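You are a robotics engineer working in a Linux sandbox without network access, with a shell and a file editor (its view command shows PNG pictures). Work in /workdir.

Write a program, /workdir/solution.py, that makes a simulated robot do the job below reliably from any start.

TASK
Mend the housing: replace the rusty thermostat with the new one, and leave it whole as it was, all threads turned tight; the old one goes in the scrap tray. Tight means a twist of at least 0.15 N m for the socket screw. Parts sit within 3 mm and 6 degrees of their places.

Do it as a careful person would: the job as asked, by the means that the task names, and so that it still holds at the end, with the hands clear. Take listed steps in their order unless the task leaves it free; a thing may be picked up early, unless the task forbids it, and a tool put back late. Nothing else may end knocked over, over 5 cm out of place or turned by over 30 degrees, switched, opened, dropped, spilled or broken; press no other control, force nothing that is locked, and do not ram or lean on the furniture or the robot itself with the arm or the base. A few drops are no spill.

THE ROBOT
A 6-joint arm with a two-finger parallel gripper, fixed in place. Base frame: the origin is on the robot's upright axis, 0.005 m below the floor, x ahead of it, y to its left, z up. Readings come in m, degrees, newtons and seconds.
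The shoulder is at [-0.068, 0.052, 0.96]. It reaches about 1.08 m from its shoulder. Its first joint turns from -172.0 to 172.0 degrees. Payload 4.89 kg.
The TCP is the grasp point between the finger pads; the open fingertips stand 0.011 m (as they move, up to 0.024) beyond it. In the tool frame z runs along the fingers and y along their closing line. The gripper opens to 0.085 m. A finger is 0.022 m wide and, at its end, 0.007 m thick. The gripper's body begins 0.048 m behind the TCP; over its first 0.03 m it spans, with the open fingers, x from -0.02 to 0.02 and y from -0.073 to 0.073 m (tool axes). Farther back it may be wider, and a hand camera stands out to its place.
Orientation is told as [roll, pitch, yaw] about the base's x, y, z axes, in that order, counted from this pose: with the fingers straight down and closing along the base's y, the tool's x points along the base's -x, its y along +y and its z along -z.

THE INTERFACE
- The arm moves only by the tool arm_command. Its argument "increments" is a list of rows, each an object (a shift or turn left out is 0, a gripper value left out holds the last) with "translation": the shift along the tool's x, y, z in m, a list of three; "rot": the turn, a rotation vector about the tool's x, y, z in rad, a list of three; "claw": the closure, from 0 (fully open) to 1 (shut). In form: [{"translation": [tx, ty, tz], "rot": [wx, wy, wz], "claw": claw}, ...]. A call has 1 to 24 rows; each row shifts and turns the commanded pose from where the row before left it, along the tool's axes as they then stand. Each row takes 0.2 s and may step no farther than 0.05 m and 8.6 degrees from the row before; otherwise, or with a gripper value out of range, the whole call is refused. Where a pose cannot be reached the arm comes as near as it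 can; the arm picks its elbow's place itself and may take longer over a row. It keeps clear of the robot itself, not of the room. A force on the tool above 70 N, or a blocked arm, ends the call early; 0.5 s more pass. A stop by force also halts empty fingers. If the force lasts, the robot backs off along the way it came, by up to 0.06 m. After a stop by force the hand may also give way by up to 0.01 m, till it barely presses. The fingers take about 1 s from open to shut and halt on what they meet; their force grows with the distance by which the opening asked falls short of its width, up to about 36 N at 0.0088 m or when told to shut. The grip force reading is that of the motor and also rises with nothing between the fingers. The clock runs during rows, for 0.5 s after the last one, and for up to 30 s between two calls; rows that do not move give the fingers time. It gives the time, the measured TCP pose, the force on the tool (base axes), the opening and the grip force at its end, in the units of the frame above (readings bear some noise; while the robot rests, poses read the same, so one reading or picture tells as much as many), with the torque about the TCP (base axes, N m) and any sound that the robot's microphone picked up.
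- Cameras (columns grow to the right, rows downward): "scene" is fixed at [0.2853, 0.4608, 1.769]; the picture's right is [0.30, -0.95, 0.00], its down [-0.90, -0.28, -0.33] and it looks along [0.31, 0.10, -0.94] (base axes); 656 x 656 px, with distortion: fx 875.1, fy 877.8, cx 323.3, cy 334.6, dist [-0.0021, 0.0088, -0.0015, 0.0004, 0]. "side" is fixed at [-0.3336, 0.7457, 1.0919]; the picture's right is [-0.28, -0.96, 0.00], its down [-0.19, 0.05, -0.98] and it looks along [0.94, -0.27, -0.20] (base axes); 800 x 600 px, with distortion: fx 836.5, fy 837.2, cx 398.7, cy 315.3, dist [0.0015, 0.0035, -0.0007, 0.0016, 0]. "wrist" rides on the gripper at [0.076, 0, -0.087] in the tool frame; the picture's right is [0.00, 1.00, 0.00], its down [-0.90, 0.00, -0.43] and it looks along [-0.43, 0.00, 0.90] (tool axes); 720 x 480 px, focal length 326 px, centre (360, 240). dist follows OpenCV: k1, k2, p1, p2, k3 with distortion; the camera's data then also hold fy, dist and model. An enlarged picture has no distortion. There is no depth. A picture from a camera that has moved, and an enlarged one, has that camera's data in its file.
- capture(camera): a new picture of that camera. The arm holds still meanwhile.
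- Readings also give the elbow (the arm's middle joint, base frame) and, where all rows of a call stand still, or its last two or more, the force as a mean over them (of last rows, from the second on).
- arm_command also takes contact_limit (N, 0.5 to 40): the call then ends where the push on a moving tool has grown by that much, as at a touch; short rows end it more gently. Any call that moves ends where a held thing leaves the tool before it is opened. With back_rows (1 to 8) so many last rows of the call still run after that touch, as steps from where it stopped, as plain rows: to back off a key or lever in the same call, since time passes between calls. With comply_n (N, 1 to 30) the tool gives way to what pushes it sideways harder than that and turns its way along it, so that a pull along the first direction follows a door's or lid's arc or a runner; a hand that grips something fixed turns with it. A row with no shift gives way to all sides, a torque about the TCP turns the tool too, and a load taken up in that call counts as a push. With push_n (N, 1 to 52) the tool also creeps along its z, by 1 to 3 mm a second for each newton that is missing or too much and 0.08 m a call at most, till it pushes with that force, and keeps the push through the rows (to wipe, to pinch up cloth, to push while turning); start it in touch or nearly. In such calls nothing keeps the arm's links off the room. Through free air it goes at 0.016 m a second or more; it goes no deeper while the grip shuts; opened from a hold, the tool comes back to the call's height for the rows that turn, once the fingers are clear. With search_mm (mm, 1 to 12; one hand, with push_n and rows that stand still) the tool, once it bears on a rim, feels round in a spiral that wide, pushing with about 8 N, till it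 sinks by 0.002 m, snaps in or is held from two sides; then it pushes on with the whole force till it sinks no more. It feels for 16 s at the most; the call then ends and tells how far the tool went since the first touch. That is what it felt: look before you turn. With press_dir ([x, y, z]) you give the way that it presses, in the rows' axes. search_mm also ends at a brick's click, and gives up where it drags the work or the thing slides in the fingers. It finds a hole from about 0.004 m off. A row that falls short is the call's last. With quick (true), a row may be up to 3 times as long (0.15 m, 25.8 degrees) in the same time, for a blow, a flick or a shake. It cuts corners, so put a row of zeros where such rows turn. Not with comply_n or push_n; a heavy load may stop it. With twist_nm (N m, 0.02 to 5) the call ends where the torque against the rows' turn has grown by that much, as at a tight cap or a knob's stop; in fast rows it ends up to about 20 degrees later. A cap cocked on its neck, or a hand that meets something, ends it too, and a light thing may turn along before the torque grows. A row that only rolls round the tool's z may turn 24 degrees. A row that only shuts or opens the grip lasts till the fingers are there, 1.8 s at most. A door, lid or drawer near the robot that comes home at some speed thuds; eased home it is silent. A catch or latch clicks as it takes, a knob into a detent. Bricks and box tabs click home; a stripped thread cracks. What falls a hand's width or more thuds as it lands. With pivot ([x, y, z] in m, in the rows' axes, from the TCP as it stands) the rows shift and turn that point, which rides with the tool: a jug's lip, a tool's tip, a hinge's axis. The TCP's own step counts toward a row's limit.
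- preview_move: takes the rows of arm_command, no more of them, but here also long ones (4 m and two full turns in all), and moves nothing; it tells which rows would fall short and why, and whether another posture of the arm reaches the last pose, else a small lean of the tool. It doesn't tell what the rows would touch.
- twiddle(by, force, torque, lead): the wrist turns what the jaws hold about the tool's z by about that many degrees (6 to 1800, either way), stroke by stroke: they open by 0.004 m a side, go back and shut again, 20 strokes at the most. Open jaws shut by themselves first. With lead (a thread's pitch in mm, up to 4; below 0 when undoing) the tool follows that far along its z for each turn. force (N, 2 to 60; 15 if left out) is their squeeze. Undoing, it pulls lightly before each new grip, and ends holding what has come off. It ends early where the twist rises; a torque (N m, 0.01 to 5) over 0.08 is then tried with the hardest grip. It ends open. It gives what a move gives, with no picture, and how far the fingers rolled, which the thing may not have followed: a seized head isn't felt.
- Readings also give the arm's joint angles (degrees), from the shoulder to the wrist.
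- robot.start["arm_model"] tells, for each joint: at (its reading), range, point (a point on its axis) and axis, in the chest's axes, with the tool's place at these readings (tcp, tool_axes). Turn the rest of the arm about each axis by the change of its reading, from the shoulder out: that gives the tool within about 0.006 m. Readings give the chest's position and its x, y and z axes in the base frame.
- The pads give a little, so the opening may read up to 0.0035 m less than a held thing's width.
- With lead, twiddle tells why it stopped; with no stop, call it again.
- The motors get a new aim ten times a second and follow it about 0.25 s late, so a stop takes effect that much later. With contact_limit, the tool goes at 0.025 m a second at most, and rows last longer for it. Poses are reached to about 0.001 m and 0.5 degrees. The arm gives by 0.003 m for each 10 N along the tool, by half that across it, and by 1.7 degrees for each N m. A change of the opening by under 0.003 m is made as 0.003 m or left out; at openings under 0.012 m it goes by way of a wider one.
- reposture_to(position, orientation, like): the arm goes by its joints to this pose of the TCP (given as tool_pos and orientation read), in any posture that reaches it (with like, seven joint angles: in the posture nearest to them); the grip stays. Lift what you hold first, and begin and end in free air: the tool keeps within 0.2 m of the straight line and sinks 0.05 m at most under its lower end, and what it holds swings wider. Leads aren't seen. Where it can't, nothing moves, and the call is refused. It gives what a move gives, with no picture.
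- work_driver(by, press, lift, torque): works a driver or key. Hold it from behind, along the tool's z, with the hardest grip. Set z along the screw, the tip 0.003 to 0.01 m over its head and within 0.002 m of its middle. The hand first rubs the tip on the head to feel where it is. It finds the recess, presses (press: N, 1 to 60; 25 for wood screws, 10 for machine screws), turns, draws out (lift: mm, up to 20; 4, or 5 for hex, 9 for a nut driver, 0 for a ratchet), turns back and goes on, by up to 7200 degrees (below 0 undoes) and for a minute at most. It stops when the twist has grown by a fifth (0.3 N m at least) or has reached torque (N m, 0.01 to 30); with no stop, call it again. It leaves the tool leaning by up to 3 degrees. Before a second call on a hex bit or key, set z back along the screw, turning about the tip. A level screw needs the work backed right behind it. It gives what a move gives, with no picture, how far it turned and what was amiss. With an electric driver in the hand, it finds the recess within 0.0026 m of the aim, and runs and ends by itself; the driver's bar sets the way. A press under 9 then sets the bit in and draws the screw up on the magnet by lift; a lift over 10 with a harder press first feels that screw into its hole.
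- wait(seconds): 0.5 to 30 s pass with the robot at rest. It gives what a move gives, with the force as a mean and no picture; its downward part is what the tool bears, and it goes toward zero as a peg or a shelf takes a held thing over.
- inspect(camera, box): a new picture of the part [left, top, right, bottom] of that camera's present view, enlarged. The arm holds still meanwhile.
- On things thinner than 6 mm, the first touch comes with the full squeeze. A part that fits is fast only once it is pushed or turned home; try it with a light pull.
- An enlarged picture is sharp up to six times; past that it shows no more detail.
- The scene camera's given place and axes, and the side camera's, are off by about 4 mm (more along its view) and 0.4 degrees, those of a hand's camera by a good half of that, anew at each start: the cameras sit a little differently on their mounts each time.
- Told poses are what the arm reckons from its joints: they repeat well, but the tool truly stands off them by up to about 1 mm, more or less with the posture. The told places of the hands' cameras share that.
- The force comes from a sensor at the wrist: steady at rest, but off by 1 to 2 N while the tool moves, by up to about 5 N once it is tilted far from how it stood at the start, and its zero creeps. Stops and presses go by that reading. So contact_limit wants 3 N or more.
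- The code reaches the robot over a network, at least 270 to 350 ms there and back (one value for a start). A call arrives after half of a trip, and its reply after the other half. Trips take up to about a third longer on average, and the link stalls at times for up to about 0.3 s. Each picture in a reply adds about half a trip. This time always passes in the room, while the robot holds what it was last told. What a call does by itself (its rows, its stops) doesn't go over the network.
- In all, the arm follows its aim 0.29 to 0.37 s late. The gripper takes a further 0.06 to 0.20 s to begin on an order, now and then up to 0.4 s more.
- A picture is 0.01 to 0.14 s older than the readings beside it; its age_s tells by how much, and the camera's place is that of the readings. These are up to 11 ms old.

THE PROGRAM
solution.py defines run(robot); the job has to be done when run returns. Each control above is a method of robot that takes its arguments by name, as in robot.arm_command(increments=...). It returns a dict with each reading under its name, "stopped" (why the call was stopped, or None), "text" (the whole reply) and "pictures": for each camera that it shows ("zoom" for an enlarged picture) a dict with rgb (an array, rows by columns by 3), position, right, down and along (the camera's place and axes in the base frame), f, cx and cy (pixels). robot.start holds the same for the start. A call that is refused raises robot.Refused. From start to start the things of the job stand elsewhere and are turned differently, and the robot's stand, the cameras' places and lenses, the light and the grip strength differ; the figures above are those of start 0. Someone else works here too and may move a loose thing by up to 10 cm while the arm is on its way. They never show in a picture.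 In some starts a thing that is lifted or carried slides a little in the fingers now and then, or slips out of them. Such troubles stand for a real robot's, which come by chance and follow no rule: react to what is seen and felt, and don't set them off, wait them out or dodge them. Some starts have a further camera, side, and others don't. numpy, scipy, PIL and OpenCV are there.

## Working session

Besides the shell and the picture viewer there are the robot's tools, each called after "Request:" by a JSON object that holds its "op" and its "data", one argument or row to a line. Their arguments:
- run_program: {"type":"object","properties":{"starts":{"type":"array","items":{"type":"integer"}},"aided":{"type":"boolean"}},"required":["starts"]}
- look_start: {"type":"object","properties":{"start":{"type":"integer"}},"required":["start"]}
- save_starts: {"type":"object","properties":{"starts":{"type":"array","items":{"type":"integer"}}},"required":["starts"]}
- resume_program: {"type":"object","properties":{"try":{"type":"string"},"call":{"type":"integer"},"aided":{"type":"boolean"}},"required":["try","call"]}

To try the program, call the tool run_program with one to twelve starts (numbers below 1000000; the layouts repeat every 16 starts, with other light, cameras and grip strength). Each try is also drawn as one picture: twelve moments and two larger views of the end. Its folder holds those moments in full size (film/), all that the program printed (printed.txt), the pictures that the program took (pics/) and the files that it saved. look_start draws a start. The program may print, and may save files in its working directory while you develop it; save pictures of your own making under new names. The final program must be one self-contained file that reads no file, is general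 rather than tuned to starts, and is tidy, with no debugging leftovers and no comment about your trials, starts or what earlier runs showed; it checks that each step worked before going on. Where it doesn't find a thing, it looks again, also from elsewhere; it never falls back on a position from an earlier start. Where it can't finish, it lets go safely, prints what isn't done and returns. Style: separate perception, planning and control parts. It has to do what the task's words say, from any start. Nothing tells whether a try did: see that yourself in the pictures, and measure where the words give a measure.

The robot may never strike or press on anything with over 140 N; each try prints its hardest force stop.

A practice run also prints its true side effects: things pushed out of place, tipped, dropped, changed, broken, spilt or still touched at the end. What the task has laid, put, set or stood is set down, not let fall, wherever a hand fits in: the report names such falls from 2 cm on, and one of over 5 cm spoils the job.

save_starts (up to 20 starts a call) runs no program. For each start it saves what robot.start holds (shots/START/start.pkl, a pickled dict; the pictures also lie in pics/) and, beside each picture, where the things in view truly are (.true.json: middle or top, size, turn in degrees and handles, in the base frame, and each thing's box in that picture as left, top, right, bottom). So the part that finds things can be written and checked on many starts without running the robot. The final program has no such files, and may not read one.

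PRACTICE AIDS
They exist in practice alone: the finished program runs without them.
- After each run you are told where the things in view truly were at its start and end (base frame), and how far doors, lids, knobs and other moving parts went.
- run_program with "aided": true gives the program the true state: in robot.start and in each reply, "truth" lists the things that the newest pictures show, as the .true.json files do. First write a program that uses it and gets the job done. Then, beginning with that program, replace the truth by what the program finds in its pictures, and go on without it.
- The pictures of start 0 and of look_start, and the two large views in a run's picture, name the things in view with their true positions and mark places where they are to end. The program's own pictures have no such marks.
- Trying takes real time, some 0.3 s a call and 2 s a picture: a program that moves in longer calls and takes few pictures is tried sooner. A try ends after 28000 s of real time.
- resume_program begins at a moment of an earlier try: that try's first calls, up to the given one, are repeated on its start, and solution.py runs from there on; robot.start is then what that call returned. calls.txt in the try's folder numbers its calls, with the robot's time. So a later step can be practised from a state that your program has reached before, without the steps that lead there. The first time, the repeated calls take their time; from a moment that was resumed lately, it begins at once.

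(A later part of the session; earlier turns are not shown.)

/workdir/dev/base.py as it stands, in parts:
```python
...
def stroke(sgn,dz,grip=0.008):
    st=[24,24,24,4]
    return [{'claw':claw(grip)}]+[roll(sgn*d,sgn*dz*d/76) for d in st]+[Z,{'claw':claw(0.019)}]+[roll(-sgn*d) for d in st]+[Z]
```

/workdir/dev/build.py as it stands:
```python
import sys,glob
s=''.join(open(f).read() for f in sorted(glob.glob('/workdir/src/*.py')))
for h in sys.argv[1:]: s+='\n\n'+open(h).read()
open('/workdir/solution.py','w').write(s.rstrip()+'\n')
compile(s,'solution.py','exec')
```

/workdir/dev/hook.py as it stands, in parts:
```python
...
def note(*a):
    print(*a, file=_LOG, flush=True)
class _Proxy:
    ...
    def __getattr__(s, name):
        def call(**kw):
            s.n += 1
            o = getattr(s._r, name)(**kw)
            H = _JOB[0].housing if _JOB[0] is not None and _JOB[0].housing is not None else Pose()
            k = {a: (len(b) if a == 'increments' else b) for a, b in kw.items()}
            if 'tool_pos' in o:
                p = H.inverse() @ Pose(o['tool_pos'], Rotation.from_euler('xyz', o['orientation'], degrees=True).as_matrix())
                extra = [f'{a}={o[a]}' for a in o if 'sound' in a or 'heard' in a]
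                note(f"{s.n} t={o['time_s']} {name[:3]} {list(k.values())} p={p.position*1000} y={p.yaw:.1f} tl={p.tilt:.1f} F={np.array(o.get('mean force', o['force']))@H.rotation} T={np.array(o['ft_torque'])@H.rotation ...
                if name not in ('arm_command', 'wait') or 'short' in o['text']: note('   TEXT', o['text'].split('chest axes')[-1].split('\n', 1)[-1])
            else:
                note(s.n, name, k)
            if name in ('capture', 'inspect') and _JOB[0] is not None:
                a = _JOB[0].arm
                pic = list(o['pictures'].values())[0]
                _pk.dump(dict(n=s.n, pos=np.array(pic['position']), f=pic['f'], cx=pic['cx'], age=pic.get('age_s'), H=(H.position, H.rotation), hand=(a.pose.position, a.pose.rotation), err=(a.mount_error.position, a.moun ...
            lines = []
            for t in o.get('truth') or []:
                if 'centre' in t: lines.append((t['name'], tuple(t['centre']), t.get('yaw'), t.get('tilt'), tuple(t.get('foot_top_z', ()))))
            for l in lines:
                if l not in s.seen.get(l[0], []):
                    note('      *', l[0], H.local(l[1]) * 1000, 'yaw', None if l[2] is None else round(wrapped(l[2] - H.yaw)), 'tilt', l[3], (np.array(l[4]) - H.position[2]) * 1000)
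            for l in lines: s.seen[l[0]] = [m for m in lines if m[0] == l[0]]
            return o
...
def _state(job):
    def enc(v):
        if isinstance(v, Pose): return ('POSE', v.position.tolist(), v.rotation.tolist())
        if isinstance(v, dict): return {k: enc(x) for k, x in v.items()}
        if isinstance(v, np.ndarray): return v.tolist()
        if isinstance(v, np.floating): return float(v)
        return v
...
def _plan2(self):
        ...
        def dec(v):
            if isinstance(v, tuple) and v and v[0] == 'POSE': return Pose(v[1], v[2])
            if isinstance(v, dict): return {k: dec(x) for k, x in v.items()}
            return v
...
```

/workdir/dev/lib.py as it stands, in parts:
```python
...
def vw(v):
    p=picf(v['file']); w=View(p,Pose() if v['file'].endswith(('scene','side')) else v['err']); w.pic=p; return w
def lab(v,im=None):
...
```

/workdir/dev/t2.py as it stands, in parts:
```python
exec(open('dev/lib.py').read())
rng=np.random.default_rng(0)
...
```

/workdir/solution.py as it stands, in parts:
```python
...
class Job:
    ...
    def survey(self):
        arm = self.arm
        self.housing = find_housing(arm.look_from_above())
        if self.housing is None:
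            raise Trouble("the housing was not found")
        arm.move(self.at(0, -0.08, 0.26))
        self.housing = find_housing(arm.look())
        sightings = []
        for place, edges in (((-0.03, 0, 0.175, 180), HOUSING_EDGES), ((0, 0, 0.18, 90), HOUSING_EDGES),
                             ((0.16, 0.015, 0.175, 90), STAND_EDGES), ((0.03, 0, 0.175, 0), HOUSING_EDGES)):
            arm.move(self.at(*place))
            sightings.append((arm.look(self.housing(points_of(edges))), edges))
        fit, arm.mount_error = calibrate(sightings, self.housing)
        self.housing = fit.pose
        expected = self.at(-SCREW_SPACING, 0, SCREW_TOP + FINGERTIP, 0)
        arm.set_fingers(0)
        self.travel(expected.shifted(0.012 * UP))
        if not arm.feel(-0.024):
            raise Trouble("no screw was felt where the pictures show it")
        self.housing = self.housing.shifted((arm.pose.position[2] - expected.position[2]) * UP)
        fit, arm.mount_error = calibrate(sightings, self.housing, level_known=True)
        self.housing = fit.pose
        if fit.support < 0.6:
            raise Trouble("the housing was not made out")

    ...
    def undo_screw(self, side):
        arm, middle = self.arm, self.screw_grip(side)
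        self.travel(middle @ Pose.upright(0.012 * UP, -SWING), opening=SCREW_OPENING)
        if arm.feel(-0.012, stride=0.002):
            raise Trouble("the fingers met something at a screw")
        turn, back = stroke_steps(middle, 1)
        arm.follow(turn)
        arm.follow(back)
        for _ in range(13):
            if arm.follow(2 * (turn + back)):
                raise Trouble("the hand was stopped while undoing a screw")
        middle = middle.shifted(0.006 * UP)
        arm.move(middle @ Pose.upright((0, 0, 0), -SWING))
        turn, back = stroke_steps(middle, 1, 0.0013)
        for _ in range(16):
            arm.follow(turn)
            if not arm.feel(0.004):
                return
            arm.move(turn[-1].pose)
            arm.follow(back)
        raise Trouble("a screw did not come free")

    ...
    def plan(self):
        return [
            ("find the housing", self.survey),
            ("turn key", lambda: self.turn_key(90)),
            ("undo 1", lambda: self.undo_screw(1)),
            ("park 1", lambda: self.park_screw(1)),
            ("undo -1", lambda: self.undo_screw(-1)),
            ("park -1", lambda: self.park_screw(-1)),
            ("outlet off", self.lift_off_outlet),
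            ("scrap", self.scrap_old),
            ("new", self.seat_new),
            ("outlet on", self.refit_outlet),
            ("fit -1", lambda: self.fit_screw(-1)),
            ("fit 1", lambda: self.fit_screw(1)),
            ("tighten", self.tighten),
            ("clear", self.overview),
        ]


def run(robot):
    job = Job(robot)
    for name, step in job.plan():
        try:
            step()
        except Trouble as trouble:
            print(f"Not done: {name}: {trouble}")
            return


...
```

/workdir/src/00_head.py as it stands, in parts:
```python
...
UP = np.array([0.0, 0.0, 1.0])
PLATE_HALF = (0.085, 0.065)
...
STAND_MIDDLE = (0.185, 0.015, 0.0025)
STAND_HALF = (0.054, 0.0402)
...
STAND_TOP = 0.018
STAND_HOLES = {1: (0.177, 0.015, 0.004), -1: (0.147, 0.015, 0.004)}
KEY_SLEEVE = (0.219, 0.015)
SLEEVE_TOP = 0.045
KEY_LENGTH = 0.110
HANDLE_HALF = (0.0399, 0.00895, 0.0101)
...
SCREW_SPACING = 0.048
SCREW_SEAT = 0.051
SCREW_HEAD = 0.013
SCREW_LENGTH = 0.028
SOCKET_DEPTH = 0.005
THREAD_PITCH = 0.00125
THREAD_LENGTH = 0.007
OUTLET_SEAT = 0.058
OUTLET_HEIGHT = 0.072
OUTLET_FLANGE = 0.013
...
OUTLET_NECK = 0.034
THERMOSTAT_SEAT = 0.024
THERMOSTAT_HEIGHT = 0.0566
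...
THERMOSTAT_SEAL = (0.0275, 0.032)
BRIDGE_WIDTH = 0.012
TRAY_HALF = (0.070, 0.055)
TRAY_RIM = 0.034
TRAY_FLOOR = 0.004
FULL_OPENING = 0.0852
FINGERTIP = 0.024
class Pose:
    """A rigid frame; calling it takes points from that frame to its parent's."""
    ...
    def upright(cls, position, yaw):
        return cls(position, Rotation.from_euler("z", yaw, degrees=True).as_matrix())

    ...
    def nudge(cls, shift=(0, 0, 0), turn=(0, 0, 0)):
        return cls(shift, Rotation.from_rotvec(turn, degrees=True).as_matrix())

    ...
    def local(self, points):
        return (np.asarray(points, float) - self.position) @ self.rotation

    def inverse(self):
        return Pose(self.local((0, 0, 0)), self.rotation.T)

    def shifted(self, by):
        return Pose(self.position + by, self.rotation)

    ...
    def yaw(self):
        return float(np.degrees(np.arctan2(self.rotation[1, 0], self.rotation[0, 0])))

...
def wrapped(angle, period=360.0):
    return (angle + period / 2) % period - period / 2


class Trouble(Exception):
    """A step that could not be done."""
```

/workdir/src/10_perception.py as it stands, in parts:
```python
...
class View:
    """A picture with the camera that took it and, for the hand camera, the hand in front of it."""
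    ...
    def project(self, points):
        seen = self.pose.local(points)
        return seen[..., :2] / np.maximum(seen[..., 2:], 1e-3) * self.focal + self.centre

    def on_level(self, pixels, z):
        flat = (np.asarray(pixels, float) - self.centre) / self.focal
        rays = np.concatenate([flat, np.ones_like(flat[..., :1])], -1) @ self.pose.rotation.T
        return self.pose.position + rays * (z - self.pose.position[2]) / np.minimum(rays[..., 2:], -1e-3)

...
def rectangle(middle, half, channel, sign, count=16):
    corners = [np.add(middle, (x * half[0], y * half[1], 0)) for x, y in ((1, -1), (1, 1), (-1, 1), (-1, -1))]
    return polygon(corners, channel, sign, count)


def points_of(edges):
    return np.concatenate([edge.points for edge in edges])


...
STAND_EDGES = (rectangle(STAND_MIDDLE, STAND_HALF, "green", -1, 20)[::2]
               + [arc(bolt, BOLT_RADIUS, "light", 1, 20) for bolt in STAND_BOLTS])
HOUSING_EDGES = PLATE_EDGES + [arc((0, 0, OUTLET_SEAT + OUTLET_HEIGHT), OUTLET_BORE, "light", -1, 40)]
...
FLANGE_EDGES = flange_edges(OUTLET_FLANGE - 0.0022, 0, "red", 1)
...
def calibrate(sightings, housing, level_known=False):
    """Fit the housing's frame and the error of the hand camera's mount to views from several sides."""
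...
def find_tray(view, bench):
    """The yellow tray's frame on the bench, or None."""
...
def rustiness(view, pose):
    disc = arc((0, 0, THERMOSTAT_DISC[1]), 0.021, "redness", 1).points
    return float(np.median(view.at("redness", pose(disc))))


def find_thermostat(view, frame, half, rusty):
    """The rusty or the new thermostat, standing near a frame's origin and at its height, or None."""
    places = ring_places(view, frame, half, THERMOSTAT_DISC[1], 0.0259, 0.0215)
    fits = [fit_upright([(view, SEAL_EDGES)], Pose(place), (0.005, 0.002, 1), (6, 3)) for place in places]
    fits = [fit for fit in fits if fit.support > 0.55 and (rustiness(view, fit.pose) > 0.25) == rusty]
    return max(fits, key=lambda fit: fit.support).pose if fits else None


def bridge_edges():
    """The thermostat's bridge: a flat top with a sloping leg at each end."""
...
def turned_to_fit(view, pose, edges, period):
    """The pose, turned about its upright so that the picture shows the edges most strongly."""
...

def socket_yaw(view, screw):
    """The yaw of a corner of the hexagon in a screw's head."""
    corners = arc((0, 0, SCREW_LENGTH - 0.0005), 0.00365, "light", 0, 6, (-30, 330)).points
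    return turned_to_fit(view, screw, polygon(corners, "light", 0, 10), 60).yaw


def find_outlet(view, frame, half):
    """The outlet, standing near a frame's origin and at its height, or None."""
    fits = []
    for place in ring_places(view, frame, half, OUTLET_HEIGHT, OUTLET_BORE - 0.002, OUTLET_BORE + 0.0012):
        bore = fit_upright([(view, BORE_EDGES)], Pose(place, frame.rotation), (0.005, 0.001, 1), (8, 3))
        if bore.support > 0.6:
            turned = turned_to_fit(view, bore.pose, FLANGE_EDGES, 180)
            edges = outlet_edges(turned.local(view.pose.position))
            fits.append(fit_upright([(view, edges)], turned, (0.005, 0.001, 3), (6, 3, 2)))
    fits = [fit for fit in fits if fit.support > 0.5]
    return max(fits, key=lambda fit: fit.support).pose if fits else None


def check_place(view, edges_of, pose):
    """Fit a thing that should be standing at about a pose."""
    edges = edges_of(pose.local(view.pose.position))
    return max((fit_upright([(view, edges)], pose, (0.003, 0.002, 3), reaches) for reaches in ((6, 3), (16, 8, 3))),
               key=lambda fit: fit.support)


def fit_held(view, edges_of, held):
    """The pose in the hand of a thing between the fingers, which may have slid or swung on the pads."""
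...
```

View /workdir/runs/013_start18/pics/192_wrist.png

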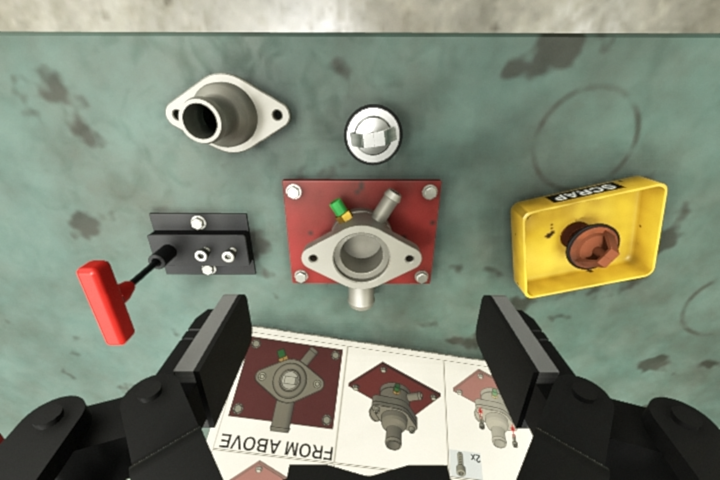

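```bash
cd /workdir && python3 - <<'EOF'
import re
p=open('src/10_perception.py').read()
a=p.index('def socket_yaw'); b=p.index('def find_outlet')
p=p[:a]+p[b:]
p=p.replace('''    fits = [fit for fit in fits if fit.support > 0.55 and (rustiness(view, fit.pose) > 0.25) == rusty]
    return max(fits, key=lambda fit: fit.support).pose if fits else None
''','''    fits = [fit for fit in fits if fit.support > 0.55 and (rustiness(view, fit.pose) > 0.25) == rusty]
    return turned_to_fit(view, max(fits, key=lambda fit: fit.support).pose, bridge_edges(), 180) if fits else None
''')
open('src/10_perception.py','w').write(p)
h=open('src/00_head.py').read()
h=h.replace('''    """A step that could not be done."""
''','''    """A step that could not be done."""


class Dropped(Trouble):
    """A held part has left the fingers."""
''')
open('src/00_head.py','w').write(h)
EOF
cat > src/20_planning.py <<'EOF'
# ======================================================================================
# Planning
# ======================================================================================
# Poses of the hand have z up along the fingers and y along their closing line; the camera
# stands out toward -x.  A part's origin is at its foot, and its grip is the hand's pose there.

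Step = namedtuple("Step", "pose opening", defaults=[None])
Part = namedtuple("Part", "name edges radius height grip width opening")

KEY = Part("hex key", key_edges, HANDLE_HALF[0], KEY_LENGTH, Pose(0.107 * UP), 2 * HANDLE_HALF[1], 0.040)
OUTLET = Part("outlet", outlet_edges, 0.06, OUTLET_HEIGHT, Pose.upright(0.075 * UP, 90), OUTLET_NECK, 0.055)
OLD = Part("rusty thermostat", thermostat_edges, THERMOSTAT_SEAL[0], THERMOSTAT_HEIGHT, Pose(0.066 * UP),
           BRIDGE_WIDTH, 0.030)
NEW = OLD._replace(name="new thermostat")
SCREW = Part("screw", screw_edges, SCREW_HEAD / 2, SCREW_LENGTH, Pose(0.0455 * UP), SCREW_HEAD, 0.020)
SCREWS = {1: SCREW._replace(name="right screw"), -1: SCREW._replace(name="left screw")}

TRAVEL_HEIGHT = 0.175
CARRY_HEIGHT = 0.098
SWING = 38.0
STROKE_LEAD = THREAD_PITCH * 2 * SWING / 360


def straight_steps(start, goal, bearing, stride, opening=None):
    """Steps along a line; the wrist turns the way that keeps it within half a turn of the bearing."""
    yaws = [bearing + wrapped(pose.yaw - bearing) for pose in (start, goal)]
    leans = [(Pose.upright((0, 0, 0), -pose.yaw) @ pose).turn for pose in (start, goal)]
    turning = abs(yaws[1] - yaws[0]) + np.linalg.norm(leans[1] - leans[0])
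    count = int(max(np.linalg.norm(goal.position - start.position) / stride - 1e-6, turning / 8)) + 1
    return [Step(Pose.upright(start.position + t * (goal.position - start.position), yaws[0] + t * (yaws[1] - yaws[0]))
                 @ Pose.nudge(turn=leans[0] + t * (leans[1] - leans[0])), opening)
            for t in np.arange(1, count + 1) / count]


def detours(housing, start, goal):
    """Poses on the way from start to goal that keep a carried part in front of the neck and the key."""
    first, last = housing.local(start.position), housing.local(goal.position)
    length = np.linalg.norm((last - first)[:2]) + 1e-9
    passes = []
    for post, gap in (((0, 0), 0.045), (KEY_SLEEVE, 0.1)):
        along = (post - first[:2]) @ (last - first)[:2] / length
        nearest = first + (last - first) * along / length
        if 0.02 < along < length - 0.02 and np.linalg.norm(nearest[:2] - post) < gap:
            passes.append((along / length, (post[0], post[1] - gap, last[2])))
    turn = wrapped(goal.yaw - housing.yaw - 90) - wrapped(start.yaw - housing.yaw - 90)
    return [Pose.upright(housing(place), start.yaw + share * turn) for share, place in sorted(passes)]


def roll_steps(middle, first, last, rise=(0.0, 0.0)):
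    """Steps that roll the hand about its own axis between two angles, rising as it goes."""
    return [Step(middle @ Pose.upright((rise[0] + t * (rise[1] - rise[0])) * UP, first + t * (last - first)))
            for t in (0.31, 0.62, 0.93, 1, 1)]


def stroke_steps(middle, way, pull=0.0, squeeze=0.005):
    """The two halves of a finger stroke on a screw head: shut and turn, then open and swing back.

    way is 1 to undo and -1 to do up.  The swing is kept short of the outlet's neck.
    """
    rise = way * STROKE_LEAD + pull
    first, last = -way * SWING, way * SWING
    turn = [Step(middle @ Pose.upright((0, 0, 0), first), SCREW.width - squeeze)]
    turn += roll_steps(middle, first, last, (0, rise))
    return turn, [Step(turn[-1].pose, SCREW.opening)] + roll_steps(middle, last, first, (rise, 0))


def facing(pose, yaw):
    """The pose of a part that is alike at both ends, or its half turn if that is nearer to the yaw."""
    return pose @ Pose.upright((0, 0, 0), 180 * (abs(wrapped(pose.yaw - yaw)) > 90))


def gap_to_box(points, frame, half):
    return np.linalg.norm(np.maximum(np.abs(frame.local(points)[..., :2]) - half, 0), axis=-1)


def resting_place(housing, tray, thermostat):
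    """A free place on the bench in front of the housing, for the outlet."""
    outline = points_of(FLANGE_EDGES)

    def merit(place):
        points = place(outline)
        gap = min(gap_to_box(points, housing, PLATE_HALF).min(),
                  gap_to_box(points, housing @ Pose(STAND_MIDDLE), STAND_HALF).min() - 0.02,
                  gap_to_box(points, tray, TRAY_HALF).min(),
                  gap_to_box(points, thermostat, (0, 0)).min() - THERMOSTAT_SEAL[0] - 0.01)
        return min(gap, 0.035) - 0.03 * np.linalg.norm(place.position - housing.position)

    places = [housing @ Pose((x, y, 0)) for x in np.arange(-0.25, 0.26, 0.01) for y in np.arange(-0.17, -0.115, 0.01)]
    return max(places, key=merit)


EOF
cat > src/30_control.py <<'EOF'
# ======================================================================================
# Control
# ======================================================================================

class Arm:
    """Moves the hand, and keeps the pose that the robot was last told to take."""

    TOOL_AXES = np.array([-1.0, 1.0, -1.0])

    def __init__(self, robot):
        self.robot = robot
        self.reading = robot.start
        self.aim, self.aim_readings = self.pose, 3
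        self.mount_error = Pose()
        self.lens = View(robot.capture(camera="wrist")["pictures"]["wrist"])
        self.mount = self.pose.inverse() @ self.lens.told

    @property
    def pose(self):
        turn = Rotation.from_euler("xyz", self.reading["orientation"], degrees=True)
        return Pose(self.reading["tool_pos"], turn.as_matrix())

    @property
    def bearing(self):
        return self.reading["joint angles"][0]

    @property
    def opening(self):
        return self.reading["gripper_width"]

    @property
    def twist(self):
        return self.reading["ft_torque"][2]

    def holds(self, part):
        return -0.004 < self.opening - part.width < 0.002

    def row(self, before, step):
        change = before.inverse() @ step.pose
        row = {"translation": np.round(self.TOOL_AXES * change.position, 7).tolist(),
               "rot": np.round(self.TOOL_AXES * np.radians(change.turn), 7).tolist()}
        if step.opening is not None:
            row["claw"] = float(np.clip(1 - step.opening / FULL_OPENING, 0, 1))
        return row

    def forget_aim(self):
        self.aim, self.aim_readings = self.pose, 1

    def follow(self, steps, **options):
        """Go through the steps; gives why the robot stopped on the way, or None."""
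        for first in range(0, len(steps), 24):
            part = steps[first:first + 24]
            poses = [self.aim] + [step.pose for step in part]
            self.reading = self.robot.arm_command(increments=list(map(self.row, poses, part)), **options)
            self.aim = poses[-1]
            stopped = self.reading["stopped"]
            if stopped:
                self.aim = self.pose
                if "left the tool" in stopped:
                    raise Dropped("a part slipped out of the fingers")
                return stopped
        return None

    def steps_through(self, goals, stride, opening=None):
        return [step for start, goal in zip((self.aim, *goals), goals)
                for step in straight_steps(start, goal, self.bearing, stride, opening)]

    def move(self, *goals, stride=0.035, opening=None):
        """Go through free air.  Readings scatter about the aim, so their running mean corrects it."""
        for route in (goals, goals[-1:]):
            stopped = self.follow(self.steps_through(route, stride, opening))
            if stopped:
                raise Trouble(f"the arm was stopped on its way ({stopped})")
            error = self.aim.inverse() @ self.pose
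            if np.linalg.norm(error.position) < 0.004 and np.linalg.norm(error.turn) < 2:
                self.aim_readings += 1
                self.aim = self.aim @ Pose.nudge(error.position / self.aim_readings, error.turn / self.aim_readings)
                return
            self.forget_aim()
        raise OutOfReach("a place is out of the arm's reach")

    def feel(self, shift, limit=4.0, stride=0.001):
        """Go slowly in a straight line; tells whether something was in the way."""
        start = self.aim
        stopped = self.follow(self.steps_through([start.shifted(shift)], stride), contact_limit=limit)
        if stopped and "row's line" in stopped:
            self.aim = start.shifted(shift * ((self.pose.position - start.position) @ shift) / (shift @ shift))
        return bool(stopped)

    def wring(self, axis, angle, twist):
        """Turn slowly about a frame's z axis; tells whether that twist was met."""
        steps = [Step(axis @ Pose.upright((0, 0, 0), turn) @ axis.inverse() @ self.aim)
                 for turn in np.linspace(0, angle, 25)[1:]]
        return bool(self.follow(steps, twist_nm=twist))

    def set_fingers(self, opening):
        self.follow([Step(self.aim, opening), Step(self.aim), Step(self.aim)])

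    def drive(self, **options):
        self.reading = self.robot.work_driver(**options)
        self.forget_aim()

    def look(self, points=None):
        """A picture from the hand camera, enlarged on some points if they are given."""
        if points is None:
            picture = self.robot.capture(camera="wrist")["pictures"]["wrist"]
        else:
            self.lens.pose = self.pose @ self.mount @ self.mount_error
            pixels = self.lens.project(points)
            low = np.clip(pixels.min(0) - 12, 0, self.lens.size - 40)
            high = np.clip(pixels.max(0) + 12, low + 40, self.lens.size)
            picture = self.robot.inspect(camera="wrist", box=[int(edge) for edge in (*low, *high)])["pictures"]["zoom"]
        return View(picture, self.mount_error, self.pose, self.opening)

    def look_from_above(self):
        return View(self.robot.capture(camera="scene")["pictures"]["scene"])


EOF
python3 - <<'EOF'
h=open('/workdir/src/00_head.py').read()
h=h.replace('''    """A held part has left the fingers."""
''','''    """A held part has left the fingers."""


class OutOfReach(Trouble):
    """The arm fell short of a pose."""
''')
open('/workdir/src/00_head.py','w').write(h)
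EOF
cat > src/40_job.py <<'EOF'
# ======================================================================================
# The job
# ======================================================================================

class Job:
    def __init__(self, robot):
        self.arm = Arm(robot)
        self.housing = None
        self.places = {}
        self.carried = None
        self.held = None

    def at(self, x, y, z, yaw=0.0):
        """An upright pose, given in the housing frame."""
        return self.housing @ Pose.upright((x, y, z), yaw)

    def height(self, pose):
        return pose.position[2] - self.housing.position[2]

    def raised(self, pose, height):
        return pose.shifted((height - self.height(pose)) * UP)

    def cross(self, goal, opening=None):
        """Rise clear of everything on the bench and go over a pose of the hand."""
        arm = self.arm
        height = max(TRAVEL_HEIGHT, CARRY_HEIGHT + self.carried.grip.position[2] if self.carried else 0)
        if self.height(arm.aim) < height - 0.003:
            arm.move(self.raised(arm.aim, height), stride=0.02)
        goal = self.raised(goal, max(height, self.height(goal)))
        arm.move(*(detours(self.housing, arm.aim, goal) if self.carried else ()), goal, opening=opening)

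    def travel(self, goal, opening=None):
        self.cross(goal, opening)
        if self.height(self.arm.aim) > self.height(goal) + 0.001:
            self.arm.move(goal, stride=0.02)

    def look_at(self, part, pose, margin=0.008):
        eye = pose.local((self.arm.pose @ self.arm.mount).position)
        points = pose(points_of(part.edges(eye)))
        return self.arm.look(np.concatenate([points + margin * way for way in (*np.eye(3), *-np.eye(3))]))

    # ---- finding things ----

    def first_views(self):
        """Pictures of the room, from where the arm stands and then from over the bench."""
        arm = self.arm
        view = arm.look_from_above()
        yield view
        x, y, z = view.on_level(view.centre, arm.pose.position[2] + 0.06)
        for turn in (0, 25, -25, 50, -50):
            arm.move(Pose.upright(z * UP, np.degrees(np.arctan2(y, x)) + turn) @ Pose((0.6, 0, 0)))
            yield arm.look()
            yield arm.look_from_above()

    def bench_views(self):
        """Pictures of the bench from the hand camera, each from another place."""
        for x, y, z in ((0, -0.08, 0.26), (0.16, -0.13, 0.23), (-0.16, -0.13, 0.23), (0.12, 0.02, 0.2), (-0.2, 0.02, 0.2)):
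            try:
                self.cross(self.at(x, y, z, 90), None if self.carried else FULL_OPENING)
            except OutOfReach:
                pass
            yield self.arm.look()

    def seek(self, name, find, views=None):
        for view in views or self.bench_views():
            pose = find(view)
            if pose is not None:
                return pose
        raise Trouble(f"the {name} was not found")

    def survey(self):
        """Find the housing's frame: roughly, then from close by on several sides, and its height by touch."""
        arm = self.arm
        self.housing = self.seek("housing", find_housing, self.first_views())
        self.housing = self.seek("housing", find_housing)
        sightings = []
        for place, edges in (((-0.03, 0, 0.175, 180), HOUSING_EDGES), ((0, 0, 0.18, 90), HOUSING_EDGES),
                             ((0.16, 0.015, 0.175, 90), STAND_EDGES), ((0.03, 0, 0.175, 0), HOUSING_EDGES)):
            arm.move(self.at(*place))
            sightings.append((arm.look(self.housing(points_of(edges))), edges))
        fit, arm.mount_error = calibrate(sightings, self.housing)
        self.housing = fit.pose
        if fit.support < 0.6:
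            raise Trouble("the housing was not made out")
        fit, arm.mount_error = calibrate(sightings, self.housing.shifted(self.screw_lift(-1) * UP), level_known=True)
        self.housing = fit.pose
        self.places = {KEY.name: self.at(*KEY_SLEEVE, STAND_TOP), OUTLET.name: self.at(0, 0, OUTLET_SEAT),
                       OLD.name: self.at(0, 0, THERMOSTAT_SEAT)}

    def seek_tray(self):
        return self.seek("tray", lambda view: find_tray(view, self.housing.position[2]))

    def find_standing(self, part, view, frame, half):
        if part is OUTLET:
            return find_outlet(view, frame, half)
        if part in (OLD, NEW):
            return find_thermostat(view, frame, half, rusty=part is OLD)
        return None

    def locate(self, part):
        """Search the bench for a part, and look at it from close by."""
        def find(view):
            rough = self.find_standing(part, view, self.housing, (0.45, 0.3))
            if rough is None:
                return None
            rough = self.raised(Pose(rough.position, self.housing.rotation), 0)
            self.cross(rough @ Pose.upright((0, 0.03, 0), 90))
            view = self.arm.look(rough(points_of(rectangle(0.03 * UP, (part.radius + 0.02,) * 2, "light", 0))))
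            return self.find_standing(part, view, rough, (0.06, 0.06))

        place = self.raised(self.seek(part.name, find), 0)
        return facing(place, self.housing.yaw + 90 - part.grip.yaw)

    def seen_at(self, part, place):
        """Where the hand camera shows a part that should be at a place, or None if it is not there."""
        fit = check_place(self.look_at(part, place), part.edges, place)
        off = place.inverse() @ fit.pose
        note("SEEN", part.name, off.position * 1000, round(off.yaw, 1), round(fit.support, 2))
        return fit.pose if fit.support > 0.4 else None

    # ---- taking and putting ----

    def take(self, part):
        """Grip a part, wherever it has got to."""
        arm = self.arm
        sink = part.height - part.grip.position[2] + FINGERTIP + 0.007
        place = self.places.get(part.name)
        for _ in range(5):
            place = place or self.locate(part)
            loose = self.height(place) < 0.001
            self.travel(place.shifted(sink * UP) @ part.grip, part.opening)
            seen = self.seen_at(part, place)
            if loose and (seen is None or np.linalg.norm(place.local(seen.position)[:2]) > 0.002):
                place = seen and self.raised(seen, 0)
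                continue
            if not arm.feel(-sink * UP, stride=0.002):
                arm.set_fingers(0)
                if arm.holds(part):
                    self.places[part.name] = place
                    self.carried, self.held = part, part.grip.inverse()
                    return
                arm.set_fingers(part.opening)
            place = seen and self.raised(seen, self.height(place))
        raise Trouble(f"the {part.name} could not be gripped")

    def lift(self, depth):
        """Draw the held part out of its seat."""
        goal = self.height(self.arm.aim) + depth
        for _ in range(3):
            if not self.arm.feel((goal - self.height(self.arm.aim)) * UP, limit=10, stride=0.003):
                return
        raise Trouble(f"the {self.carried.name} is stuck")

    def check_grip(self):
        """See how the held part sits in the fingers; tells whether it has slid."""
        part, before = self.carried, self.held
        if not self.arm.holds(part):
            raise Dropped(f"the {part.name} is no longer held as it was")
        fit = fit_held(self.look_at(part, self.arm.pose @ before, 0.012), part.edges, before)
        note("HELD", part.name, (part.grip @ fit.pose).position * 1000, (part.grip @ fit.pose).turn, round(fit.support, 2))
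        if fit.support > 0.4:
            self.held = fit.pose
        change = before.inverse() @ self.held
        return np.linalg.norm(change.position) > 0.0008 or change.tilt > 1.5

    def hand_for(self, place):
        """The pose of the hand that brings the held part to a place.  A screw is left leaning."""
        hand = place @ self.held.inverse()
        if self.carried in SCREWS.values():
            hand = place.shifted(place.position - place(self.held.position))
        return hand

    def hover(self, place):
        """Bring the held part to a place in free air."""
        self.cross(self.hand_for(place))
        self.check_grip()
        for _ in range(3):
            self.arm.move(self.hand_for(place), stride=0.015)
            if not self.check_grip():
                break

    def lower(self, place):
        """Let the held part down by feel; tells whether it came to rest at the height of the place."""
        arm = self.arm

        def left():
            return self.height(arm.pose @ self.held) - self.height(place)

        touched = left() > 0.011 and arm.feel((0.009 - left()) * UP, stride=0.0015)
        lean = (arm.pose @ self.held).rotation[:, 2] * (1, 1, 0)
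        if self.carried in SCREWS.values() and left() < 0.011 and np.linalg.norm(lean) > 0.05:
            arm.feel(-0.022 * lean - 0.002 * UP, limit=15, stride=0.0005)
            touched = False
        touched = touched or arm.feel(-(left() + 0.007) * UP)
        note("LOWER", self.carried.name, touched, round(left() * 1000, 1))
        return touched and left() < 0.0025

    def release(self, place):
        self.arm.set_fingers(self.carried.opening)
        self.places[self.carried.name] = place
        self.carried = None

    def put(self, place, depth):
        """Set the held part down in a seat that is so deep."""
        for x, y in ((0, 0), (0, 0), (1, 0), (-1, 0), (0, 1), (0, -1)):
            self.hover(place @ Pose((0.0012 * x, 0.0012 * y, depth + 0.007)))
            if self.lower(place):
                return self.release(place)
            self.lift(0.006)
        raise Trouble(f"the {self.carried.name} did not go down to its place")

    def sits(self, part, place):
        """Look whether a part that has just been put down is true in its seat."""
        self.arm.move(self.arm.aim.shifted(0.04 * UP), stride=0.015)
        self.arm.move(place.shifted(0.05 * UP) @ part.grip, opening=FULL_OPENING, stride=0.002)
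        seen = self.seen_at(part, place)
        self.places[part.name] = seen and self.raised(seen, self.height(place))
        return (seen is not None and np.linalg.norm(place.local(seen.position)[:2]) < 0.002
                and np.radians(abs(wrapped(seen.yaw - place.yaw))) * part.radius < 0.0016)

    def persist(self, step, failure):
        """Repeat a step till it tells that it has worked; a part that falls is sought anew."""
        for _ in range(4):
            try:
                if step():
                    return
            except Dropped:
                note("DROPPED")
                if self.carried:
                    self.release(None)
        raise Trouble(failure)

    # ---- the key ----

    def turn_key(self):
        """Swing the key's handle round in its sleeve, away from the holes that take the screws."""
        place = self.at(*KEY_SLEEVE, STAND_TOP, 90)
        self.take(KEY)
        self.arm.move(place @ KEY.grip)
        self.release(place)
        return True

    def return_key(self, yaw=0.0):
        if not self.carried:
            self.take(KEY)
        self.put(self.at(*KEY_SLEEVE, STAND_TOP, yaw), SLEEVE_TOP - STAND_TOP)
        return True

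    def key_over(self, side, lift):
        """Hold the key over a screw; where it has slid askew in the fingers, grip it anew in its sleeve."""
        for last in (False, False, True):
            if not self.carried:
                self.take(KEY)
                self.lift(SLEEVE_TOP - STAND_TOP)
            self.hover(self.at(side * SCREW_SPACING, 0, SCREW_SEAT + SCREW_LENGTH + lift + 0.005, 90))
            if last or (self.held.tilt < 3 and abs(self.held.position[0]) < 0.006):
                return
            self.return_key(90)

    def tighten(self, side):
        """Draw a screw up with the key, and prove the twist with the key still in the socket."""
        arm = self.arm
        self.key_over(side, 0)
        arm.drive(by=360, press=10, lift=5, torque=0.5)
        key = arm.pose @ self.held
        seated = abs(self.height(key) - (SCREW_SEAT + SCREW_LENGTH - SOCKET_DEPTH)) < 0.002
        tight = seated and arm.wring(self.at(side * SCREW_SPACING, 0, 0), -30, 0.22)
        note("TIGHT", side, round(self.height(key) * 1000, 1), tight, arm.twist)
        if tight:
            arm.follow([Step(arm.aim @ Pose.upright((0, 0, 0), 4))])
        self.lift(0.01)
        return tight

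    def crack(self, side):
        """Start a screw that is too tight for the fingers."""
        self.key_over(side, 0)
        self.arm.drive(by=-90, press=10, lift=5, torque=2)
        self.lift(0.01)
        return self.return_key(90)

    # ---- the screws ----

    def screw_place(self, side, lift=0.0):
        return self.at(side * SCREW_SPACING, 0, SCREW_SEAT + lift, 90 + 90 * side)

    def screw_lift(self, side):
        """Feel with the shut fingers how far a screw stands above its seat."""
        arm = self.arm
        touch = self.screw_place(side).shifted((SCREW_LENGTH + FINGERTIP) * UP)
        above = touch.shifted(0.014 * UP)
        if np.linalg.norm(touch.local(arm.aim.position)[:2]) < 0.005:
            arm.move(above, stride=0.01)
        else:
            self.travel(above, 0)
        arm.set_fingers(0)
        if not arm.feel(-0.024 * UP):
            raise Trouble("no screw was felt where there should be one")
        lift = self.height(arm.pose) - self.height(touch)
        arm.move(arm.aim.shifted(0.007 * UP))
        note("LIFT", side, round(lift * 1000, 2))
        return lift

    def straddle(self, middle, way):
        """Bring the open fingers down beside a screw head from just above it, ready for a stroke."""
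        arm = self.arm
        arm.move(self.raised(middle @ Pose.upright((0, 0, 0), -way * SWING), self.height(arm.aim)), opening=SCREW.opening)
        if arm.feel((self.height(middle) - self.height(arm.aim)) * UP, stride=0.002):
            raise Trouble("the fingers met something at a screw")

    def strokes(self, middle, way, count, **options):
        turn, back = stroke_steps(middle, way, **options)
        if self.arm.follow(count * (turn + back)):
            raise Trouble("the hand was stopped while turning a screw")

    def unscrew(self, side):
        """Turn a screw out with the fingers; tells whether it has come free and is held."""
        arm = self.arm
        lift = self.screw_lift(side)
        middle = self.screw_place(side) @ SCREW.grip
        self.straddle(middle, 1)
        self.strokes(middle, 1, 2, squeeze=SCREW.width)
        self.strokes(middle, 1, int((THREAD_LENGTH - lift) / STROKE_LEAD) - 1)
        middle = middle.shifted(0.006 * UP)
        turn, back = stroke_steps(middle, 1, 0.0013)
        arm.move(turn[0].pose)
        for _ in range(14):
            arm.follow(turn)
            if not arm.feel(0.004 * UP) and arm.holds(SCREW):
                arm.set_fingers(0)
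                self.carried, self.held = SCREWS[side], SCREW.grip.inverse()
                return True
            arm.follow(back)
        return False

    def remove_screw(self, side):
        screw = SCREWS[side]
        if screw.name in self.places:
            self.take(screw)
        elif not self.unscrew(side):
            if self.screw_lift(side) < THREAD_PITCH:
                self.persist(lambda: self.crack(side), "a screw could not be loosened")
            return False
        self.lift(0.014)
        self.put(self.at(*STAND_HOLES[side]), STAND_TOP - STAND_HOLES[side][2])
        return True

    def insert_screw(self, side):
        self.take(SCREWS[side])
        self.lift(0.018)
        self.put(self.screw_place(side, THREAD_LENGTH), OUTLET_FLANGE)
        return True

    def run_down(self, side):
        """Turn a screw in with the fingers till its head is down."""
        middle, lift = self.screw_place(side) @ SCREW.grip, THREAD_LENGTH
        for _ in range(4):
            self.straddle(middle.shifted(0.001 * UP), -1)
            self.strokes(middle.shifted(0.001 * UP), -1, 4, pull=-0.001)
            self.strokes(middle, -1, int(lift / STROKE_LEAD))
            lift = self.screw_lift(side)
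            if lift < 0.0008:
                return
        raise Trouble("a screw did not run down its thread")

    # ---- the outlet and the thermostats ----

    def remove_outlet(self):
        new = self.seek(NEW.name, lambda view: self.find_standing(NEW, view, self.housing, (0.45, 0.3)))
        place = resting_place(self.housing, self.seek_tray(), new)
        self.take(OUTLET)
        self.lift(0.024)
        self.put(place, 0.03)
        return True

    def scrap_old(self):
        tray = self.seek_tray()
        self.take(OLD)
        self.lift(0.039)
        place = Pose.upright(tray((0, 0, TRAY_FLOOR)), self.housing.yaw + 60)
        self.put(place, TRAY_RIM)
        return gap_to_box(place.position, self.seek_tray(), (0.03, 0.02)) == 0

    def seat(self, part, height, depth):
        self.take(part)
        self.lift(0.01)
        place = facing(self.at(0, 0, height), self.places[part.name].yaw)
        self.put(place, depth)
        return self.sits(part, place)

    def withdraw(self):
        self.cross(self.at(0, -0.1, 0.26, 90), FULL_OPENING)

    def plan(self):
        def again(step, *details):
            return lambda: self.persist(lambda: step(*details), "it failed again and again")

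        return [
            ("find the housing", self.survey),
            ("turn the key aside", again(self.turn_key)),
            ("take the right screw out", again(self.remove_screw, 1)),
            ("take the left screw out", again(self.remove_screw, -1)),
            ("lift the outlet off", again(self.remove_outlet)),
            ("scrap the rusty thermostat", again(self.scrap_old)),
            ("seat the new thermostat", again(self.seat, NEW, THERMOSTAT_SEAT, 0.039)),
            ("put the outlet back", again(self.seat, OUTLET, OUTLET_SEAT, 0.024)),
            ("put the left screw in", again(self.insert_screw, -1)),
            ("run the left screw down", lambda: self.run_down(-1)),
            ("put the right screw in", again(self.insert_screw, 1)),
            ("run the right screw down", lambda: self.run_down(1)),
            ("tighten the left screw", again(self.tighten, -1)),
            ("tighten the right screw", again(self.tighten, 1)),
            ("put the key back", again(self.return_key)),
            ("take the hand away", self.withdraw),
        ]


def run(robot):
    job = Job(robot)
    for name, step in job.plan():
        try:
            step()
        except (Trouble, robot.Refused) as trouble:
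            print(f"Not done: {name}: {trouble}")
            return
    print("Done.")
EOF
python3 dev/build.py dev/hook.py && python3 -c "
import solution" && echo ok
```

```text
ok
```

```bash
cd /workdir && python3 - <<'EOF'
p=open('src/30_control.py').read()
p=p.replace('''                self.aim = self.pose
                if "left the tool" in stopped:''','''                self.aim = self.pose
                if "row's line" not in stopped:
                    self.forget_aim()
                if "left the tool" in stopped:''')
open('src/30_control.py','w').write(p)
p=open('src/40_job.py').read()
p=p.replace('''                return True
            arm.follow(back)''','''                return True
            arm.follow(turn[-1:] + back)''')
open('src/40_job.py','w').write(p)
h=open('dev/hook.py').read()
h=h.replace("        if isinstance(v, Pose): return","        if isinstance(v, Part): return ('PART', v.name)\n        if isinstance(v, Pose): return")
h=h.replace("            if isinstance(v, dict): return {k: dec(x)","            if isinstance(v, tuple) and v and v[0] == 'PART': return [p for p in (KEY, OUTLET, OLD, NEW, *SCREWS.values()) if p.name == v[1]][0]\n            if isinstance(v, dict): return {k: dec(x)")
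h=h.replace("(o['stopped'] or '')[:75]","(o['stopped'] or '')[:170]")
open('dev/hook.py','w').write(h)
l=open('dev/lib.py').read()
l=l.replace("w=View(p,Pose() if v['file'].endswith(('scene','side')) else v['err'])","w=View(p) if v['file'].endswith(('scene','side')) else View(p,v['err'],v['hand'],v['w'])")
open('dev/lib.py','w').write(l)
EOF
python3 dev/build.py dev/hook.py
```

```text
(no output)
```

Request:
{"op": "run_program", "data": {
  "starts": [0,17,19,36],
  "aided": true
}}

```text
start 0: the program ran to its end; ended at 580 s after 211 calls; force stops 0; side effects: th new is still touched; picture: runs/015_start0/film.png
truly, at the start (base frame, m): new thermostat middle [0.675, 0.446, 0.773], turned -41.0 degrees; water outlet middle [0.66, 0.583, 0.839], turned -52.0 degrees; socket screw middle [0.631, 0.62, 0.81], turned -52.0 degrees; socket screw middle [0.69, 0.545, 0.81], turned -52.0 degrees; rusty thermostat middle [0.66, 0.583, 0.797], turned -52.0 degrees; scrap top [0.498, 0.706, 0.749], turned -34.0 degrees
truly, at the end (base frame, m): new thermostat middle [0.66, 0.584, 0.81], turned -52.0 degrees; water outlet middle [0.552, 0.497, 0.781], turned -52.0 degrees; socket screw middle [0.764, 0.475, 0.763], turned -78.0 degrees; socket screw middle [0.782, 0.452, 0.763], turned 126.0 degrees; rusty thermostat middle [0.499, 0.71, 0.777], turned 9.0 degrees; scrap top [0.498, 0.706, 0.749], turned -34.0 degrees; hex key middle [0.807, 0.419, 0.818], turned 38.0 degrees; scrap tray middle [0.498, 0.706, 0.762], turned -34.0 degrees; leaflet middle [0.86, 0.737, 0.878], turned -58.0 degrees
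Not done: seat the new thermostat: the new thermostat did not go down to its place

start 17: the program ran to its end; ended at 979 s after 309 calls; force stops 0; side effects: none; picture: runs/015_start17/film.png
truly, at the start (base frame, m): new thermostat middle [0.528, 0.585, 0.765], turned 42.0 degrees; water outlet middle [0.669, 0.618, 0.83], turned -52.0 degrees; socket screw middle [0.639, 0.656, 0.801], turned -52.0 degrees; socket screw middle [0.698, 0.58, 0.801], turned -52.0 degrees; scrap top [0.479, 0.72, 0.74], turned -69.0 degrees
truly, at the end (base frame, m): new thermostat middle [0.669, 0.618, 0.789], turned 128.0 degrees; water outlet middle [0.669, 0.618, 0.83], turned -52.0 degrees; socket screw middle [0.639, 0.656, 0.801], turned -84.0 degrees; socket screw middle [0.698, 0.58, 0.801], turned -82.0 degrees; rusty thermostat middle [0.48, 0.721, 0.769], turned 8.0 degrees; scrap top [0.479, 0.72, 0.74], turned -69.0 degrees; hex key middle [0.816, 0.453, 0.809], turned -52.0 degrees; scrap tray middle [0.479, 0.72, 0.754], turned -69.0 degrees; leaflet middle [0.813, 0.837, 0.869], turned -65.0 degrees
Done.

start 19: the program ran to its end; ended at 645 s after 259 calls; force stops 0; side effects: none; picture: runs/015_start19/film.png
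truly, at the start (base frame, m): new thermostat middle [0.545, 0.538, 0.767], turned -20.0 degrees; water outlet middle [0.561, 0.647, 0.832], turned -46.0 degrees; socket screw middle [0.528, 0.681, 0.803], turned -46.0 degrees; socket screw middle [0.594, 0.612, 0.803], turned -46.0 degrees; rusty thermostat middle [0.561, 0.647, 0.791], turned -46.0 degrees; scrap top [0.387, 0.727, 0.742], turned -24.0 degrees; scrap tray middle [0.387, 0.727, 0.756], turned -24.0 degrees
truly, at the end (base frame, m): new thermostat middle [0.56, 0.647, 0.791], turned -46.0 degrees; water outlet middle [0.561, 0.647, 0.832], turned -45.0 degrees; socket screw middle [0.675, 0.552, 0.756], turned -31.0 degrees; socket screw middle [0.696, 0.53, 0.756], turned 118.0 degrees; rusty thermostat middle [0.387, 0.73, 0.771], turned 14.0 degrees; scrap tray middle [0.387, 0.727, 0.756], turned -24.0 degrees; leaflet middle [0.65, 0.892, 0.871], turned -63.0 degrees; hex key middle [0.726, 0.501, 0.811], turned 44.0 degrees
Not done: put the left screw in: the left screw was not found

start 36: the program ran to its end; ended at 212 s after 70 calls; force stops 0; side effects: none; picture: runs/015_start36/film.png
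truly, at the start (base frame, m): new thermostat middle [0.495, 0.503, 0.763], turned 59.0 degrees; water outlet middle [0.533, 0.608, 0.829], turned -46.0 degrees; socket screw middle [0.5, 0.643, 0.8], turned -46.0 degrees; socket screw middle [0.566, 0.573, 0.8], turned -46.0 degrees; rusty thermostat middle [0.533, 0.608, 0.787], turned -46.0 degrees; scrap top [0.339, 0.745, 0.739], turned -79.0 degrees
truly, at the end (base frame, m): new thermostat middle [0.495, 0.503, 0.763], turned 59.0 degrees; water outlet middle [0.533, 0.608, 0.829], turned -46.0 degrees; socket screw middle [0.5, 0.643, 0.8], turned -45.0 degrees; socket screw middle [0.614, 0.533, 0.749], turned -129.0 degrees; scrap top [0.339, 0.745, 0.739], turned -79.0 degrees; scrap tray middle [0.339, 0.745, 0.752], turned -79.0 degrees; leaflet middle [0.634, 0.88, 0.867], turned -33.0 degrees; hex key middle [0.696, 0.46, 0.808], turned 44.0 degrees
Not done: take the right screw out: the right screw was not found
```

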